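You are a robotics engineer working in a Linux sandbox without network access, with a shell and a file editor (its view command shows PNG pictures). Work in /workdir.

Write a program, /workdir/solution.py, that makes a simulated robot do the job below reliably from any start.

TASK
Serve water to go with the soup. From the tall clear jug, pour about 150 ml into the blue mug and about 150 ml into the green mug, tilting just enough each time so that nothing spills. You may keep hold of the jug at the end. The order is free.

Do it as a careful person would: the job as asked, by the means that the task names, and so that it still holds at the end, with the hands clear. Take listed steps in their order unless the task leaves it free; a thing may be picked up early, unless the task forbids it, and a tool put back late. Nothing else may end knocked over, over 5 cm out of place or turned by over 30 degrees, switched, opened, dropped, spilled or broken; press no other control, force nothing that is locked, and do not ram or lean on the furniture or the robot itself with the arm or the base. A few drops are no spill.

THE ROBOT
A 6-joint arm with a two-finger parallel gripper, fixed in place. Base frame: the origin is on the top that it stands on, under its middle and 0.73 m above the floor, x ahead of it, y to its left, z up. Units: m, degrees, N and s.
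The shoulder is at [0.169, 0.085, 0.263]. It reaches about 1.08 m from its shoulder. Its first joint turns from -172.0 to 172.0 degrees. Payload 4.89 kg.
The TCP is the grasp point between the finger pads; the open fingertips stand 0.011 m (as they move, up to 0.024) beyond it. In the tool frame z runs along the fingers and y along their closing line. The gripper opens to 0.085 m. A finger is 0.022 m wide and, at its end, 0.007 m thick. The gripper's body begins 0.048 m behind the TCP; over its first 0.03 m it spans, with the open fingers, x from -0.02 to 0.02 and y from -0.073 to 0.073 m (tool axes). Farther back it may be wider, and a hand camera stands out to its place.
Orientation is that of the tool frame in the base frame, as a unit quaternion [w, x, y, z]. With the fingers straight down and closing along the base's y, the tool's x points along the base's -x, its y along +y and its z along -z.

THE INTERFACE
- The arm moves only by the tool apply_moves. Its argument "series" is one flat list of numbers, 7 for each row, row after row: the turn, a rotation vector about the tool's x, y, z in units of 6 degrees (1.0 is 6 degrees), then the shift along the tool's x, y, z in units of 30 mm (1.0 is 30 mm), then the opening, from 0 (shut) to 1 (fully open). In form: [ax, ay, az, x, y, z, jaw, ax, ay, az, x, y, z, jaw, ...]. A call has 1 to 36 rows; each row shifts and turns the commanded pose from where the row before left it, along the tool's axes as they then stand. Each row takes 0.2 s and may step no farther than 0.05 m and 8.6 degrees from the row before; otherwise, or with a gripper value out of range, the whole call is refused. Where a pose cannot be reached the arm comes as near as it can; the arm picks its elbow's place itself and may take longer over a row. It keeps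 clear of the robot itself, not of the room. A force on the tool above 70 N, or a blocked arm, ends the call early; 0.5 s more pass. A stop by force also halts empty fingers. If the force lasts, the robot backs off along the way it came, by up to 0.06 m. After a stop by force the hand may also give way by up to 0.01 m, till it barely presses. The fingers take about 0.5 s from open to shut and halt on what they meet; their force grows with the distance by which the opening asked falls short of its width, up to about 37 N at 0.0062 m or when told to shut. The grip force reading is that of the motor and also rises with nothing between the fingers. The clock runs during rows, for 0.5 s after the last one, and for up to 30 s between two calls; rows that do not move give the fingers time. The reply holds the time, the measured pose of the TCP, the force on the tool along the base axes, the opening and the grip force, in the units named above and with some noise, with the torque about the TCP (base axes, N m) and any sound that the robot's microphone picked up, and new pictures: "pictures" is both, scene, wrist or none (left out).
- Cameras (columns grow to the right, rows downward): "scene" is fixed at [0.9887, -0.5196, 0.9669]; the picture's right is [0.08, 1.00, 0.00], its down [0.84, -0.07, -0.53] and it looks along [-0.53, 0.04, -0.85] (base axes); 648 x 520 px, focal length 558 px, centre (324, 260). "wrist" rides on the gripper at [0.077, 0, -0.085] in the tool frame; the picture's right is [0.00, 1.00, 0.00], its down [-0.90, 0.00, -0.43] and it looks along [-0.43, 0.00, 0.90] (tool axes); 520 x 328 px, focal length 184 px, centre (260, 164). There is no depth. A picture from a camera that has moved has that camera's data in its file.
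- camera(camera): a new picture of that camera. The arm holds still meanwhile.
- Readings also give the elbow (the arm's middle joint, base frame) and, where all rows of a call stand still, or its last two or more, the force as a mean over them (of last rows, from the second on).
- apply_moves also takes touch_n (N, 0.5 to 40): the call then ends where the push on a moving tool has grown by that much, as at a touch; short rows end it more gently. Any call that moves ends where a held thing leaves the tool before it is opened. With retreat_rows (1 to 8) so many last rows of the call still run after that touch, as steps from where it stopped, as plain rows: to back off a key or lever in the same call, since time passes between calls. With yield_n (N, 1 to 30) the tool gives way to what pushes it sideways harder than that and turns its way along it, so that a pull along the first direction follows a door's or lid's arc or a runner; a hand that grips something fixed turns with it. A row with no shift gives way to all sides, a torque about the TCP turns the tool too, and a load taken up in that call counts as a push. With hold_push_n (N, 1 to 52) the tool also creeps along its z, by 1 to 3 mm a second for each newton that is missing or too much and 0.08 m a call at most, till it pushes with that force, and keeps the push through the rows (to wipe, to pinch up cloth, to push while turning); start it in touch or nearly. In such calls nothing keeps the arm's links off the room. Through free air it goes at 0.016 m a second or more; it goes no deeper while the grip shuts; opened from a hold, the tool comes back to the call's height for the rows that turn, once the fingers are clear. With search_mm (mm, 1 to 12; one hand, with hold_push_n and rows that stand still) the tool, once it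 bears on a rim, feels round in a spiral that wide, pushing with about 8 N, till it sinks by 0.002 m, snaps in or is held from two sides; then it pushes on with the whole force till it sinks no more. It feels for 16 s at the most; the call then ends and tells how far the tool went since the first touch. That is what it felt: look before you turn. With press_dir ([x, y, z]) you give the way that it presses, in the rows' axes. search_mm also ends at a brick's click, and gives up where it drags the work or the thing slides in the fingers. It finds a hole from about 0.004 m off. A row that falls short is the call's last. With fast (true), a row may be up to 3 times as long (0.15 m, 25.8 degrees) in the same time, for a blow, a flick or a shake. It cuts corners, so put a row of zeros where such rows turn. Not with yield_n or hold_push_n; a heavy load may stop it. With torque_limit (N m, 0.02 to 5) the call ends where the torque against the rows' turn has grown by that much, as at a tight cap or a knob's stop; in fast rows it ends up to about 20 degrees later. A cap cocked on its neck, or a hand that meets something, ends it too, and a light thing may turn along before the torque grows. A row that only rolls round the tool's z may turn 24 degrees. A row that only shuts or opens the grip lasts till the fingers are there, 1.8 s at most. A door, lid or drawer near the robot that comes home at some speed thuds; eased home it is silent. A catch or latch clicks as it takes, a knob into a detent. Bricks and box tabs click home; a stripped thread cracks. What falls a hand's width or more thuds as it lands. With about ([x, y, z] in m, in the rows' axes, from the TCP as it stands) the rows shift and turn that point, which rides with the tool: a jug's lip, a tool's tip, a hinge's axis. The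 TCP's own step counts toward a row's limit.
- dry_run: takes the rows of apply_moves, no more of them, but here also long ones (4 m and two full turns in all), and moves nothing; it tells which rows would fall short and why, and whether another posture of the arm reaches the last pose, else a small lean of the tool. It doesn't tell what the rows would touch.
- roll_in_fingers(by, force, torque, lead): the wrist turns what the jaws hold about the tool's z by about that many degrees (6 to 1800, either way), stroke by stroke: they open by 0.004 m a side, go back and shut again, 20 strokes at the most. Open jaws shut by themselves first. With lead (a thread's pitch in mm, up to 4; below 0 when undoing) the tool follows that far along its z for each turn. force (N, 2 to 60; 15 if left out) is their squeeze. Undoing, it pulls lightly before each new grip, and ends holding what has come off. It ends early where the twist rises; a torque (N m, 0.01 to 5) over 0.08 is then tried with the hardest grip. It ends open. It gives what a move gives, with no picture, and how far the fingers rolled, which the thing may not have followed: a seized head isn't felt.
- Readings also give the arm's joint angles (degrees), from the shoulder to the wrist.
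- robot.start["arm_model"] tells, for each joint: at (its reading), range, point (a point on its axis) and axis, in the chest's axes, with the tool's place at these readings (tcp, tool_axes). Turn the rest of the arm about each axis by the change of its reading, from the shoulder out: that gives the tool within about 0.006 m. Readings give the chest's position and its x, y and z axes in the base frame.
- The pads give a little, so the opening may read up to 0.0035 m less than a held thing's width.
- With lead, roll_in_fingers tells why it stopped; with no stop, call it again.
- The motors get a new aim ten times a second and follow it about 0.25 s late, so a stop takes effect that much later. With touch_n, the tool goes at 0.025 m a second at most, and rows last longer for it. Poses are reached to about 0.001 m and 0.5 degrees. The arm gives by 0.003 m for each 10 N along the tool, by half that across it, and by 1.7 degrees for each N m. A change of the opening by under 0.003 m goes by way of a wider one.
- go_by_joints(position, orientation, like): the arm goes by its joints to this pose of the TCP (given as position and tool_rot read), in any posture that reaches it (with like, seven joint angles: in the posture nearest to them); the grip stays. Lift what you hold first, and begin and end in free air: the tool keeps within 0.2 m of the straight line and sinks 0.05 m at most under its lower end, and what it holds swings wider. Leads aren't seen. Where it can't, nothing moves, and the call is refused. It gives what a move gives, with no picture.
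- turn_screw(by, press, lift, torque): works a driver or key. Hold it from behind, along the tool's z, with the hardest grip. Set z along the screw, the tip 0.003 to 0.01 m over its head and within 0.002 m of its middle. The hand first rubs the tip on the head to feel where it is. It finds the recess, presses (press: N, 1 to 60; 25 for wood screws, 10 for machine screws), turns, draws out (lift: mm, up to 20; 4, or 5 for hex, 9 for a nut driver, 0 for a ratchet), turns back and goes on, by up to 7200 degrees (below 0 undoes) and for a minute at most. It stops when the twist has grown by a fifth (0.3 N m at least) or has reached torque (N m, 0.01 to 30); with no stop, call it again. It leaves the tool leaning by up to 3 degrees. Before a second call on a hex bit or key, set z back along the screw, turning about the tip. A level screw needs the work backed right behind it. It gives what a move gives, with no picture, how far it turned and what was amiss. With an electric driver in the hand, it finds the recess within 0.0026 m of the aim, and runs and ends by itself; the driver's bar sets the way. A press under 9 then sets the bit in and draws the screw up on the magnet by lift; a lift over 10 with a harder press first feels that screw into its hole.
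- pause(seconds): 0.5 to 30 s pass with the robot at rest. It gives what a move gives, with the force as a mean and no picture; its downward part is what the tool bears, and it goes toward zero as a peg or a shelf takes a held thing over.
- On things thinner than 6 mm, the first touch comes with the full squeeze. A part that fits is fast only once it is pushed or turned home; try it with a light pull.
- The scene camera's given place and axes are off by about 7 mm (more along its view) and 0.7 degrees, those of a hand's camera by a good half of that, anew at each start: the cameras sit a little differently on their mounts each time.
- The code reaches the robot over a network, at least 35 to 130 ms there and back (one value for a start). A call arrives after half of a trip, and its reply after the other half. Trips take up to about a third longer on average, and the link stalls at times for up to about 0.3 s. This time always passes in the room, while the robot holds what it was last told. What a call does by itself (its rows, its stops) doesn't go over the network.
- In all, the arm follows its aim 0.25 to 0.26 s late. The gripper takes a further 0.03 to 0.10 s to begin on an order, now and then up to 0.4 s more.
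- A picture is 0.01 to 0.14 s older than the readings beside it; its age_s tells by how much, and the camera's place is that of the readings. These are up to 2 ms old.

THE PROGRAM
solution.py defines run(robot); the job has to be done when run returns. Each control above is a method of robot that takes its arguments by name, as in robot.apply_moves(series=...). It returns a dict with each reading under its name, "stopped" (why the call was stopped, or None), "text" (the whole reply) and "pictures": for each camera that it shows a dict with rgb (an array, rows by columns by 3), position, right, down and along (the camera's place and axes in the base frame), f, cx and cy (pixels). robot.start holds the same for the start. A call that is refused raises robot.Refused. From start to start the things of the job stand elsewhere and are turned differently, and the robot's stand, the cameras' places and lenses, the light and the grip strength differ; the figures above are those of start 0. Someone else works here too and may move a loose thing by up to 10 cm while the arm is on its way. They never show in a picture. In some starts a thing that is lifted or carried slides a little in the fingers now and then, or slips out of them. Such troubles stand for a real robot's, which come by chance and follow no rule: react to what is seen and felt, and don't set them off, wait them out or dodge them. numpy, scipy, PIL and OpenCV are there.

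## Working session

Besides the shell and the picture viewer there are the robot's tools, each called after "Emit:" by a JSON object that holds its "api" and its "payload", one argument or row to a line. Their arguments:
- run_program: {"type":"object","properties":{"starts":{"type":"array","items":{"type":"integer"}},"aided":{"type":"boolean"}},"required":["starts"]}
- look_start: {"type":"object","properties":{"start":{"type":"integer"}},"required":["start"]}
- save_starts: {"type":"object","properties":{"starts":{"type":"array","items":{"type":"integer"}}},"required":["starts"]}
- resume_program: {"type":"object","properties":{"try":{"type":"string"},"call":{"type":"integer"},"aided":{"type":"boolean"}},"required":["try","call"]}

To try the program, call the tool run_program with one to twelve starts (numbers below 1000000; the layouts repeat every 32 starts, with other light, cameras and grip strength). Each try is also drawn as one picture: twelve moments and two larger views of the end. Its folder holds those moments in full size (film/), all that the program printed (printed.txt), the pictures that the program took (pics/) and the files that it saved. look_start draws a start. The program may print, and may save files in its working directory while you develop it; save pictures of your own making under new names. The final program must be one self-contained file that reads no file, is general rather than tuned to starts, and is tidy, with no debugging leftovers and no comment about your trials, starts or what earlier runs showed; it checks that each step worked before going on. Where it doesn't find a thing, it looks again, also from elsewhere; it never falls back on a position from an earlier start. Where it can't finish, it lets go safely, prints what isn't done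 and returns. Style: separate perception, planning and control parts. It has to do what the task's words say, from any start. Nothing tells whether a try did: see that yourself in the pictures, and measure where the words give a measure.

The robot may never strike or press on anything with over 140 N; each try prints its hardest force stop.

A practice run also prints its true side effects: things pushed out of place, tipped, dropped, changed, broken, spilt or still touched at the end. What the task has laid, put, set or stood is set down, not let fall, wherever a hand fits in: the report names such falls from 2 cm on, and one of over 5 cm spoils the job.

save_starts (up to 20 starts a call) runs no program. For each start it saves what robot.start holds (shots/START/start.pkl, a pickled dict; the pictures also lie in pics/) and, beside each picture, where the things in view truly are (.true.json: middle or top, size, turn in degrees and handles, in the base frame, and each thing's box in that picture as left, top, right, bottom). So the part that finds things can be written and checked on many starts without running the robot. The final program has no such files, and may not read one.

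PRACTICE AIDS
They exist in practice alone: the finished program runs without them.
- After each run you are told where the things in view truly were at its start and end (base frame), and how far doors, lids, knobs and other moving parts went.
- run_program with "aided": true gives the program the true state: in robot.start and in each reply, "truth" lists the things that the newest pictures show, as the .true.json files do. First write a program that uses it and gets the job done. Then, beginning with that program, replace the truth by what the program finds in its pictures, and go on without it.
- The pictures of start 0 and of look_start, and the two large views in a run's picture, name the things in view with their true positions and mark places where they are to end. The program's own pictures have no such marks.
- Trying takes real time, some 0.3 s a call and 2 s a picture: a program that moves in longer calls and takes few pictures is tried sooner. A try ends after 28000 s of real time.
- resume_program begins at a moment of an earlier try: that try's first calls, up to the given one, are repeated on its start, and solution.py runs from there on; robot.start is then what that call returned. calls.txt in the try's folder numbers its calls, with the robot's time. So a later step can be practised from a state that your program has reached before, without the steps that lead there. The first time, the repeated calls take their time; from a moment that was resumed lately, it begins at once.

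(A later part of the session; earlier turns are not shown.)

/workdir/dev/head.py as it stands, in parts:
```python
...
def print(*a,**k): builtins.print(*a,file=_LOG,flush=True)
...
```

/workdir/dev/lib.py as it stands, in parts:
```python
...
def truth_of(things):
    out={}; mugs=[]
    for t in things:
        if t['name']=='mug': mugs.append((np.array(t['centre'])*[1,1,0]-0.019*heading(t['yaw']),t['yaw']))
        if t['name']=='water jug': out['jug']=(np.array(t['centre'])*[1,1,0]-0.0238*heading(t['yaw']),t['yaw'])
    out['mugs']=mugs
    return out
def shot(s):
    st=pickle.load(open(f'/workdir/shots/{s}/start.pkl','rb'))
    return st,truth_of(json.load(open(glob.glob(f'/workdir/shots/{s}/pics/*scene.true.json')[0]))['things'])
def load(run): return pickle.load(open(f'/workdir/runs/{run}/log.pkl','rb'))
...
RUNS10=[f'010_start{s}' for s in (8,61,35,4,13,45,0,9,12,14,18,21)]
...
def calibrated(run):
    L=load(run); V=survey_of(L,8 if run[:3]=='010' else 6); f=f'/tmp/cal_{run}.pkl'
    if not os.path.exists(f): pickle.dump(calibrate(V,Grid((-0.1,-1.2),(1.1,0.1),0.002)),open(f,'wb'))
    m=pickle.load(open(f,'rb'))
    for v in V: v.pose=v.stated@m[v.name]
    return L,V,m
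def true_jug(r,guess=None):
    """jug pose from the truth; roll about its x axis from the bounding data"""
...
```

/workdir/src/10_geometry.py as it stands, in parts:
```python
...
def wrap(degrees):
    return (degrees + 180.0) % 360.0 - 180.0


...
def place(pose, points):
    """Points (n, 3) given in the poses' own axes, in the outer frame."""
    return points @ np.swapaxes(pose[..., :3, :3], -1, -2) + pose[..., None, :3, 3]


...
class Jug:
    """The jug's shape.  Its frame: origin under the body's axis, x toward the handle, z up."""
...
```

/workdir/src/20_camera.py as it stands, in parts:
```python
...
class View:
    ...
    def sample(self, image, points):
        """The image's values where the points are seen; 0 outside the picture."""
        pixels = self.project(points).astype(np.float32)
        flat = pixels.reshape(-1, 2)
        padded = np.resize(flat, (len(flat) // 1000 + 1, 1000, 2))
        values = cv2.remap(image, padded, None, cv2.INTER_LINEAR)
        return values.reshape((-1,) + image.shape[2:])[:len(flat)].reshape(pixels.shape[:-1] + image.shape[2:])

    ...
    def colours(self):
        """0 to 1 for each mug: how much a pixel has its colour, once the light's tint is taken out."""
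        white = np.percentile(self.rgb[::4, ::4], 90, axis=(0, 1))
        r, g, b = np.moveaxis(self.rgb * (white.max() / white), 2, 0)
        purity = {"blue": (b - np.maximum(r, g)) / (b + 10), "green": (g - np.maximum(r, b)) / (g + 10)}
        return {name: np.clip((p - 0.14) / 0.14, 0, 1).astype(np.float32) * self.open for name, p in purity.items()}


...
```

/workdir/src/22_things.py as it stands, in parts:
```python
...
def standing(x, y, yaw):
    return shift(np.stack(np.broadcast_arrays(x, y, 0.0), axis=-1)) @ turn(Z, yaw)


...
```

View /workdir/v/a.jpg

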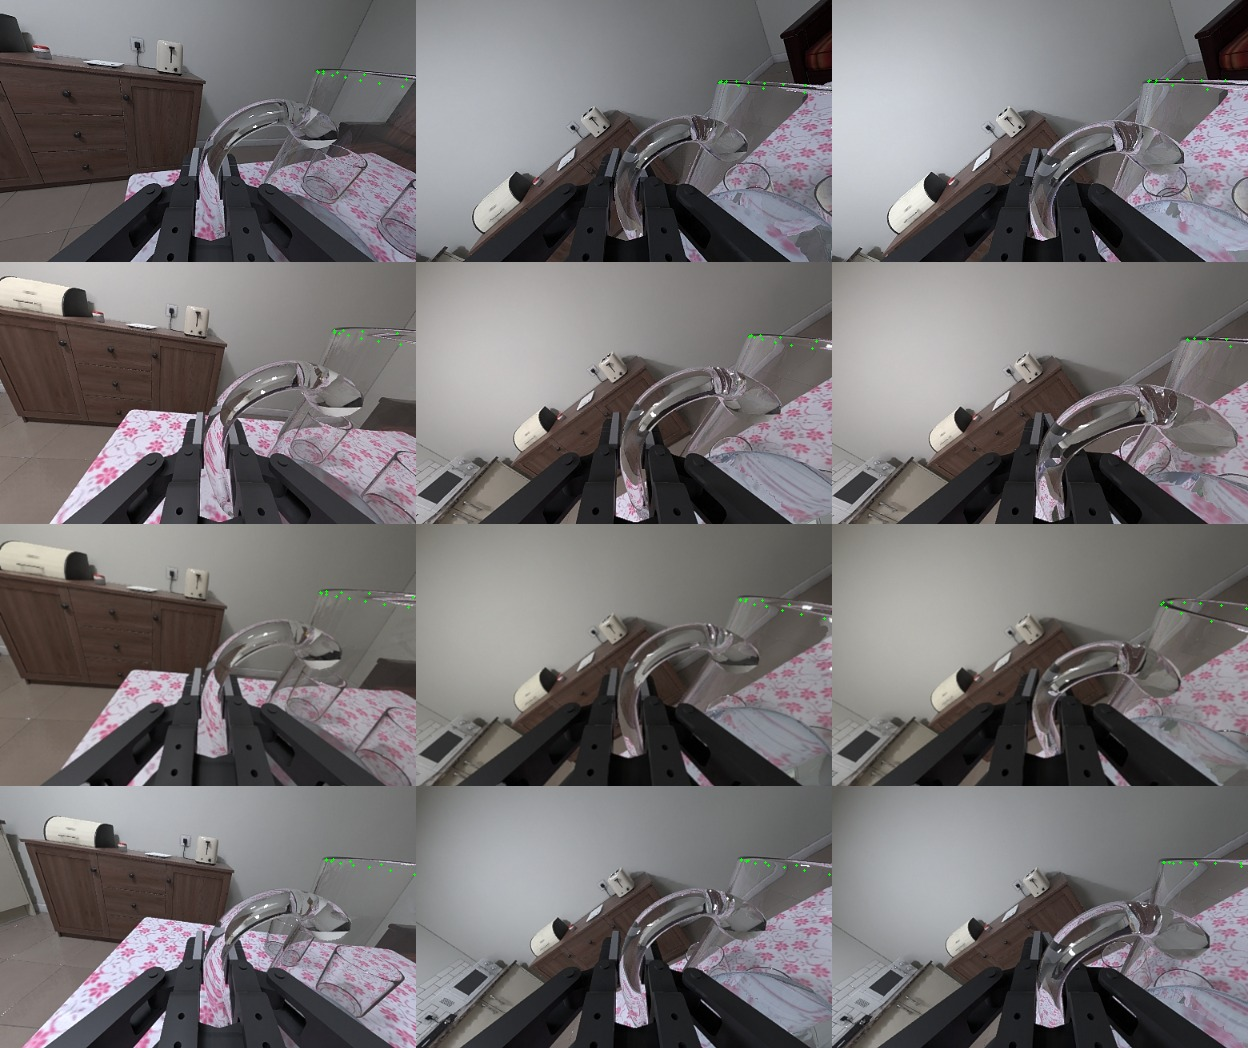

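```bash
cd /workdir/dev && cat > p9.py <<'E'
from lib import *
print([tuple((lambda p:(np.array(p['position'])-np.array(p['along'])*p['position'][2]/p['along'][2])[:2].round(2).tolist())(shot(s)[0]['pictures']['scene'])) for s in range(0,32,2)])
acc=[]; D=[]
xs,zs=np.meshgrid(np.arange(0.04,0.09,0.004),np.arange(0.1,0,-0.006))
for run in RUNS10:
    L,V,m=calibrated(run); tr=truth_of(L[0]['truth'])
    for col,(c,y) in zip(('blue','green'),tr['mugs']):
        P=place(standing(*c[:2],y),np.stack([xs,0*xs,zs],-1).reshape(-1,3))
        acc.append(sum(v.sample(v.colours[col],P) for v in V)/np.maximum(sum(v.sample(v.open,P) for v in V),1)); D.append((V,col,c,y))
print(xs[0].round(3)); 
for z,row in zip(zs[:,0],np.mean(acc,0).reshape(xs.shape)): print('%.3f'%z,(row*100).round().astype(int))
LOOP=np.array([(0.056,0,0.073),(0.066,0,0.064),(0.071,0,0.049),(0.066,0,0.034),(0.056,0,0.026)])
for V,col,c,y in D:
    yaws=np.arange(0,360,10.); P=place(standing(*(c[:2]+[0.003,-0.003]),yaws),LOOP)
    s=(sum(v.sample(v.colours[col],P) for v in V)/np.maximum(sum(v.sample(v.open,P) for v in V),2)).mean(-1); k=s.argmax()
    print('%d:%.2f/%.2f'%(wrap(yaws[k]-y),s[k],s[np.abs(wrap(yaws-yaws[k]))>35].max()),end=' ')
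E
python p9.py; cat ../runs/008_start2/out.txt | cut -c1-200 | head -50; python - <<'E'
import pickle
L=pickle.load(open('/workdir/runs/010_start35/log.pkl','rb'))
print({k:v for k,v in L[30].items() if k not in('pictures','truth')}); print(L[0]['truth'])
E
```

```text
[(0.38, -0.47), (0.24, -0.35), (0.32, -0.26), (0.44, -0.28), (0.08, -0.7), (0.4, -0.35), (0.32, -0.43), (0.48, -0.28), (0.43, -0.25), (0.54, -0.15), (0.25, -0.26), (0.53, -0.22), (0.2, -0.17), (0.47, -0.25), (0.22, -0.43), (0.26, -0.51)]
[0.04  0.044 0.048 0.052 0.056 0.06  0.064 0.068 0.072 0.076 0.08  0.084
 0.088]
0.100 [13 37 37 32 27 22 21 19 16 13  9  7  5]
0.094 [28 58 57 51 41 34 26 22 19 15 10  7  4]
0.088 [43 66 86 89 82 63 43 29 23 17 10  7  3]
0.082 [47 62 77 90 96 96 78 46 29 20 11  6  3]
0.076 [47 57 65 78 87 95 98 82 40 22 11  4  2]
0.070 [49 50 52 51 58 71 87 95 72 25  8  2  1]
0.064 [44 41 34 33 37 45 59 78 80 37  6  1  0]
0.058 [38 33 26 27 29 35 46 61 72 39  9  2  0]
0.052 [37 29 25 25 26 32 44 59 67 32 11  4  2]
0.046 [37 28 25 24 25 33 49 67 56 25 13  6  2]
0.040 [40 32 28 27 32 45 62 63 40 20 10  7  4]
0.034 [43 39 36 38 49 62 63 46 25 13  8  6  3]
0.028 [51 53 54 58 63 61 47 27 14  8  5  4  4]
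0.022 [55 61 64 63 57 44 27 13  8  6  4  4  3]
0.016 [57 60 60 51 37 22 12  7  5  4  3  3  3]
0.010 [55 51 43 29 17  8  6  5  4  3  3  3  3]
0.004 [46 37 24 15  8  5  4  4  4  3  3  3  3]
0:0.57/0.10 -13:0.36/0.17 0:0.57/0.15 4:0.51/0.17 -5:0.82/0.07 -2:0.48/0.18 0:0.69/0.16 3:0.38/0.14 3:0.81/0.09 -9:0.47/0.10 3:0.79/0.09 1:0.46/0.09 -7:0.65/0.13 9:0.47/0.14 -1:0.65/0.09 -3:0.50/0.19 2:0.65/0.19 -8:0.62/0.29 -10:0.72/0.15 -6:0.52/0.09 3:0.49/0.09 -2:0.40/0.23 0:0.71/0.09 3:0.58/0.18  shut t 13.6 F [-0.33, -0.06, 0.29] T [-0.11, 0.13, -0.02] gap 0.015 23.5 err [0.5 0.2 0.2] [-0.1  0.2 -0.1] ([0.641, -0.669, 0.105], 50.0, 0)
tip cmd 10.0 meas 9.8 tilt 11 rel 1.6 F [-0.9, -0.46, -4.17] Tn -0.24 gap 0.0146 23.0 dh [-1.  1. -1.] dc [-0. -0. -3.] t 16.4
tip cmd 20.0 meas 20.9 tilt 23 rel 2.7 F [-0.59, -0.85, -10.51] Tn 0.42 gap 0.0146 22.8 dh [-2.  0. -1.] dc [-0. -1. -4.] t 19.3
tip cmd 30.0 meas 30.2 tilt 37 rel 6.6 F [0.1, -0.02, -14.43] Tn 0.61 gap 0.016 23.2 dh [-2.  0. -1.] dc [ 3. -0. -9.] t 22.9
tip cmd 40.0 meas 40.1 tilt 47 rel 6.9 F [-0.09, -0.15, -14.19] Tn 0.37 gap 0.016 22.3 dh [-2.  0. -0.] dc [  3.   0. -10.] t 25.9
tip cmd 50.0 meas 50.2 tilt 53 rel 2.6 F [-0.08, -0.13, -14.42] Tn 0.19 gap 0.0146 22.6 dh [-2.  0. -1.] dc [ 0. -0. -4.] t 28.8
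high cmd 50.0 meas 50.2 tilt 53 rel 2.8 F [-0.04, -0.03, -14.15] Tn 0.22 gap 0.0146 22.7 dh [-1.  0. -1.] dc [ 1. -0. -5.] t 33.1
over cmd 50.0 meas 50.2 tilt 53 rel 2.3 F [-0.13, 0.05, -14.33] Tn 0.24 gap 0.0146 22.7 dh [-2.  1. -1.] dc [ 0. -1. -4.] t 42.3
weigh cmd 50.0 meas 50.2 tilt 53 rel 2.3 F [0.07, -0.06, -14.22] Tn 0.22 gap 0.0146 22.8 dh [-2.  1. -1.] dc [ 0. -1. -4.] t 57.9
weigh cmd 50.0 meas 50.2 tilt 53 rel 2.3 F [-0.01, 0.03, -14.28] Tn 0.26 gap 0.0146 22.7 dh [-2.  1. -1.] dc [ 0. -1. -4.] t 73.6
pour cmd 60.0 meas 59.8 tilt 62 rel 1.8 F [0.0, -0.02, -14.18] Tn 0.05 gap 0.0146 22.9 dh [-2.  0. -1.] dc [-1. -0. -3.] t 80.1
pour cmd 65.0 meas 65.0 tilt 67 rel 1.3 F [0.05, 0.08, -14.29] Tn -0.05 gap 0.0143 22.6 dh [-2.  0. -2.] dc [-0.  0. -3.] t 85.6
pour cmd 68.0 meas 67.8 tilt 69 rel 1.8 F [-0.02, 0.03, -14.1] Tn -0.14 gap 0.0143 23.4 dh [-2.  1. -1.] dc [-1. -0. -3.] t 91.5
pour cmd 70.0 meas 70.0 tilt 71 rel 1.0 F [-0.02, 0.04, -13.67] Tn -0.19 gap 0.0143 23.4 dh [-1.  1. -1.] dc [-1.  0. -3.] t 96.5
pour cmd 70.0 meas 70.0 tilt 71 rel 1.0 F [0.08, -0.01, -13.35] Tn -0.25 gap 0.0143 22.7 dh [-1.  1. -1.] dc [-1.  0. -3.] t 100.1
pour cmd 71.0 meas 71.0 tilt 72 rel 1.3 F [0.09, -0.05, -13.33] Tn -0.22 gap 0.0143 22.2 dh [-1.  0. -1.] dc [-1. -0. -3.] t 104.8
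pour cmd 71.0 meas 71.0 tilt 72 rel 1.3 F [0.08, 0.06, -13.16] Tn -0.21 gap 0.0147 22.8 dh [-1.  0. -1.] dc [-1. -0. -3.] t 108.4
pour cmd 72.0 meas 71.9 tilt 73 rel 1.1 F [-0.04, -0.07, -12.97] Tn -0.22 gap 0.0147 23.4 dh [-2.  1. -2.] dc [-0.  0. -3.] t 113.8
pour cmd 72.0 meas 71.9 tilt 73 rel 1.1 F [-0.01, 0.04, -12.9] Tn -0.25 gap 0.0147 22.5 dh [-2.  1. -1.] dc [-0.  0. -2.] t 117.5
pour cmd 73.0 meas 73.0 tilt 74 rel 1.3 F [0.06, -0.06, -12.62] Tn -0.26 gap 0.0147 23.1 dh [-2.  0. -1.] dc [-0.  0. -3.] t 122.1
pour cmd 73.0 meas 73.0 tilt 74 rel 1.3 F [0.16, -0.03, -12.47] Tn -0.20 gap 0.0147 22.6 dh [-2.  0. -1.] dc [-0.  0. -3.] t 125.7
pour cmd 74.0 meas 74.0 tilt 75 rel 1.0 F [0.11, -0.07, -12.29] Tn -0.27 gap 0.0147 23.0 dh [-1.  1. -1.] dc [-0. -1. -2.] t 130.4
pour cmd 74.0 meas 74.0 tilt 75 rel 1.0 F [-0.04, -0.02, -12.41] Tn -0.23 gap 0.0147 22.9 dh [-1.  1. -1.] dc [-0. -1. -2.] t 134.0
pour cmd 75.0 meas 74.9 tilt 76 rel 0.8 F [-0.03, -0.12, -12.26] Tn -0.24 gap 0.0147 23.1 dh [-1. -0. -2.] dc [-0. -0. -2.] t 138.7
pour cmd 75.0 meas 74.9 tilt 76 rel 0.8 F [-0.03, 0.0, -12.21] Tn -0.28 gap 0.0147 23.1 dh [-1. -0. -2.] dc [-0. -0. -2.] t 142.4
pour cmd 76.0 meas 75.9 tilt 77 rel 1.1 F [0.1, -0.03, -11.93] Tn -0.28 gap 0.0147 23.0 dh [-2. -0. -1.] dc [-1. -1. -3.] t 147.2
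pour cmd 76.0 meas 75.9 tilt 77 rel 1.1 F [-0.01, -0.11, -11.62] Tn -0.26 gap 0.0147 22.9 dh [-2. -0. -1.] dc [-1. -1. -3.] t 150.8
wait cmd 76.0 meas 75.9 tilt 77 rel 1.1 F [-0.02, -0.01, -11.78] Tn -0.29 gap 0.0147 23.3 dh [-2. -0. -1.] dc [-1. -1. -3.] t 157.4
wait cmd 76.0 meas 75.9 tilt 77 rel 1.1 F [-0.08, -0.1, -11.81] Tn -0.28 gap 0.0147 22.5 dh [-2. -0. -1.] dc [-1. -1. -3.] t 164.0
wait cmd 76.0 meas 75.9 tilt 77 rel 1.1 F [0.07, 0.12, -11.65] Tn -0.28 gap 0.0147 22.8 dh [-2. -0. -1.] dc [-1. -1. -3.] t 170.7
weigh cmd 50.0 meas 50.0 tilt 52 rel 1.8 F [0.04, 0.02, -11.72] Tn 0.20 gap 0.0147 23.1 dh [-1.  0. -1.] dc [ 0. -0. -4.] t 192.8
weigh cmd 50.0 meas 50.0 tilt 52 rel 1.8 F [0.02, -0.01, -11.57] Tn 0.21 gap 0.0147 22.9 dh [-1.  0. -1.] dc [ 0. -0. -4.] t 208.4
{'stopped': None, 'text': "time: 54.5\nposition: [0.6129, -0.6897, 0.3323]\ntool_rot: [0.158, 0.454, -0.541, 0.69]\ncontact_force: [0.3, 1.1, -14.8]\nwrist_torque: [0.07, -0.5, 0.01]\nfinger_gap: 0.0169\nfinger_force: 26.0\njoint angles: [-58.9, 40.2, 0.0, 73.2, 23.6, -94.0, 37.1]\nelbow: [0.2066, -0.2304, 0.5841]\njoints allow a turn about the tool's z of: [130.0, -210.0]\nchest position: [0.0003, 0.0, 0.263]\nchest axes: [[1.0, 0.0, -0.0003], [0.0, 1.0, 0.0003], [0.0003, -0.0003, 1.0]]", 'time': 54.5, 'position': [0.6129, -0.6897, 0.3323], 'tool_rot': [0.158, 0.454, -0.541, 0.69], 'contact_force': [0.3, 1.1, -14.8], 'wrist_torque': [0.07, -0.5, 0.01], 'finger_gap': 0.0169, 'finger_force': 26.0, 'joint angles': [-58.9, 40.2, 0.0, 73.2, 23.6, -94.0, 37.1], 'elbow': [0.2066, -0.2304, 0.5841], "joints allow a turn about the tool's z of": [130.0, -210.0], 'chest position': [0.0003, 0.0, 0.263], 'chest axes': [[1.0, 0.0, -0.0003], [0.0, 1.0, 0.0003], [0.0003, -0.0003, 1.0]]}
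[{'name': 'water jug', 'centre': [0.663, -0.657, 0.105], 'size': [0.175, 0.119, 0.21], 'yaw': 27.0, 'tilt': 0, 'foot_top_z': [0.0, 0.21], 'handles': [[0.734, -0.62, 0.134]]}, {'name': 'mug', 'centre': [0.421, -0.558, 0.048], 'size': [0.116, 0.078, 0.095], 'yaw': -135.0, 'tilt': 0, 'foot_top_z': [0.0, 0.095], 'handles': [[0.383, -0.596, 0.056]]}, {'name': 'mug', 'centre': [0.21, -0.256, 0.048], 'size': [0.116, 0.078, 0.095], 'yaw': 102.0, 'tilt': 0, 'foot_top_z': [0.0, 0.095], 'handles': [[0.199, -0.204, 0.056]]}, {'name': 'marrow piece', 'centre': [0.069, -0.541, 0.094], 'size': [0.019, 0.015, 0.009], 'yaw': 135.0, 'tilt': 3, 'foot_top_z': [0.089, 0.099]}, {'name': 'green pepper piece', 'centre': [0.069, -0.586, 0.094], 'size': [0.017, 0.023, 0.006], 'yaw': 135.0, 'tilt': 1, 'foot_top_z': [0.091, 0.097]}, {'name': 'marrow piece', 'centre': [0.09, -0.602, 0.093], 'size': [0.02, 0.022, 0.012], 'yaw': 135.0, 'tilt': 3, 'foot_top_z': [0.086, 0.099]}, {'name': 'tomato piece', 'centre': [0.045, -0.587, 0.095], 'size': [0.014, 0.021, 0.006], 'yaw': 135.0, 'tilt': 1, 'foot_top_z': [0.091, 0.098]}, {'name': 'tomato piece', 'centre': [0.041, -0.556, 0.091], 'size': [0.035, 0.048, 0.014], 'yaw': 135.0, 'tilt': 2, 'foot_top_z': [0.083, 0.099]}, {'name': 'marrow piece', 'centre': [0.023, -0.529, 0.093], 'size': [0.023, 0.019, 0.011], 'yaw': 135.0, 'tilt': 1, 'foot_top_z': [0.087, 0.099]}, {'name': 'marrow piece', 'centre': [0.068, -0.633, 0.092], 'size': [0.02, 0.034, 0.013], 'yaw': 135.0, 'tilt': 3, 'foot_top_z': [0.085, 0.099]}, {'name': 'marrow piece', 'centre': [0.014, -0.511, 0.094], 'size': [0.021, 0.024, 0.008], 'yaw': 135.0, 'tilt': 1, 'foot_top_z': [0.089, 0.098]}, {'name': 'onion piece', 'centre': [0.038, -0.638, 0.093], 'size': [0.031, 0.025, 0.009], 'yaw': 135.0, 'tilt':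 7, 'foot_top_z': [0.087, 0.1]}, {'name': 'marrow piece', 'centre': [-0.003, -0.583, 0.095], 'size': [0.021, 0.014, 0.006], 'yaw': 135.0, 'tilt': 0, 'foot_top_z': [0.092, 0.098]}, {'name': 'tomato piece', 'centre': [-0.006, -0.558, 0.092], 'size': [0.02, 0.029, 0.011], 'yaw': 135.0, 'tilt': 0, 'foot_top_z': [0.087, 0.098]}, {'name': 'bottle cap', 'centre': [0.041, -0.745, 0.137], 'size': [0.03, 0.029, 0.025], 'yaw': 132.0, 'tilt': 0, 'foot_top_z': [0.125, 0.15]}, {'name': 'tomato piece', 'centre': [0.014, -0.612, 0.09], 'size': [0.036, 0.043, 0.016], 'yaw': 135.0, 'tilt': 1, 'foot_top_z': [0.081, 0.098]}]
```

```bash
cd /workdir/dev && cat > p10.py <<'E'
from lib import *
def cap(t,wall,floor,lipin):
    z=np.arange(floor+0.001,0.21,0.002); r=np.interp(z,*Jug.WALL.T)-wall; a=np.radians(t)
    u=np.clip(((0.21-z)*np.cos(a)-(0.0635-lipin)*np.sin(a))/np.sin(a)/r,-1,1)
    return (r*r*(np.arccos(-u)+u*np.sqrt(1-u*u))).sum()*0.002*1e6
for p in [(0.003,0.008,0.003),(0.002,0.006,0.002),(0.003,0.008,0.010),(0.002,0.006,0.008),(0.0015,0.005,0.006)]:
    print(p,[round(cap(t,*p)) for t in (60,65,69.3,71,72,73,74,75,77,79,81,83)])
L=load('008_start2'); G=None
for r in L:
    if 'mean force' in r and 'truth' in r and r['finger_gap']<0.02 and r['time']>75:
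        J=true_jug(r); print('%.1f:%.1f:%d'%(r['time'],np.degrees(np.arccos(J[2,2])),600-(14.23+r['mean force'][2])/0.00981),end='  ')
E
python p10.py; ls ../runs/008_start2 ../runs/010_start35; tail -12 ../runs/008_start98/out.txt | cut -c1-140; cat ../runs/008_start2/calls.txt | tail -5 | cut -c1-200
```

```text
(0.003, 0.008, 0.003) [873, 670, 496, 431, 393, 357, 322, 288, 224, 165, 112, 67]
(0.002, 0.006, 0.002) [907, 695, 514, 447, 408, 370, 334, 299, 232, 171, 116, 70]
(0.003, 0.008, 0.01) [974, 782, 606, 538, 499, 460, 423, 386, 315, 248, 187, 131]
(0.002, 0.006, 0.008) [997, 794, 611, 541, 500, 461, 422, 384, 311, 243, 181, 125]
(0.0015, 0.005, 0.006) [993, 782, 596, 525, 485, 445, 406, 368, 295, 228, 166, 111]
80.1:61.8:594  85.6:66.6:606  87.9:69.3:602  91.5:69.3:586  96.5:71.0:542  100.1:71.0:510  104.8:72.2:508  108.4:72.2:490  113.8:73.0:471  117.5:73.0:464  122.1:74.2:435  125.7:74.2:420  130.4:75.0:402  134.0:75.0:414  138.7:75.8:399  142.4:75.8:394  147.2:77.0:365  150.8:77.0:333  157.4:77.0:350  164.0:77.0:353  170.7:77.0:337  192.8:51.9:344  208.4:51.9:328  209.2:51.9:338  ../runs/008_start2:
calls.txt
film
film.png
log.pkl
out.txt
pics
printed.txt
solution.py

../runs/010_start35:
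calls.txt
film
film.png
log.pkl
out.txt
pics
printed.txt
solution.py
pour cmd 72.0 meas 72.2 tilt 74 rel 1.4 F [0.01, 0.07, -12.65] Tn -0.21 gap 0.0148 37.9 dh [-1.  0. -1.] dc [-1.  0. -3.] t 112.7
pour cmd 73.0 meas 72.9 tilt 75 rel 2.1 F [0.05, -0.07, -12.44] Tn -0.23 gap 0.0148 37.8 dh [-2. -0. -1.] dc [-0.  0. -3.] t 117.2
pour cmd 73.0 meas 72.9 tilt 75 rel 2.1 F [0.05, -0.07, -12.6] Tn -0.24 gap 0.0148 37.0 dh [-2. -0. -1.] dc [-0.  0. -3.] t 120.7
pour cmd 74.0 meas 74.0 tilt 76 rel 1.7 F [0.01, -0.12, -12.39] Tn -0.25 gap 0.0148 37.5 dh [-2. -1. -1.] dc [-0.  0. -3.] t 125.2
pour cmd 74.0 meas 74.0 tilt 76 rel 1.7 F [0.16, -0.01, -12.33] Tn -0.29 gap 0.0148 38.1 dh [-2. -1. -1.] dc [-0.  0. -3.] t 128.8
pour cmd 75.0 meas 74.6 tilt 76 rel 1.7 F [-0.07, 0.15, -12.2] Tn -0.29 gap 0.0148 37.5 dh [-1.  0. -1.] dc [ 0.  0. -3.] t 133.2
pour cmd 75.0 meas 74.6 tilt 76 rel 1.7 F [0.09, -0.01, -11.86] Tn -0.26 gap 0.0148 38.1 dh [-1. -1. -1.] dc [ 0.  0. -3.] t 136.8
wait cmd 75.0 meas 74.6 tilt 76 rel 1.7 F [-0.03, 0.04, -11.94] Tn -0.22 gap 0.0148 37.4 dh [-1.  0. -1.] dc [ 0.  0. -3.] t 143.3
wait cmd 75.0 meas 74.6 tilt 76 rel 1.7 F [-0.05, -0.01, -11.75] Tn -0.26 gap 0.0148 37.6 dh [-1.  0. -1.] dc [ 0.  0. -3.] t 149.9
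wait cmd 75.0 meas 74.6 tilt 76 rel 1.7 F [0.03, 0.0, -11.93] Tn -0.26 gap 0.0148 37.6 dh [-1.  0. -1.] dc [ 0.  0. -3.] t 156.4
weigh cmd 50.0 meas 50.3 tilt 52 rel 1.6 F [-0.04, 0.0, -11.96] Tn 0.23 gap 0.0148 38.2 dh [-1. -0. -1.] dc [ 0.  1. -3.] t 178.4
weigh cmd 50.0 meas 50.3 tilt 53 rel 2.2 F [-0.04, 0.0, -11.95] Tn 0.21 gap 0.0148 37.6 dh [-1. -0. -1.] dc [ 1.  1. -4.] t 193.9
53 170.7 s pause
54 177.1 s apply_moves
55 192.8 s pause
56 208.4 s pause
57 209.2 s apply_moves
```

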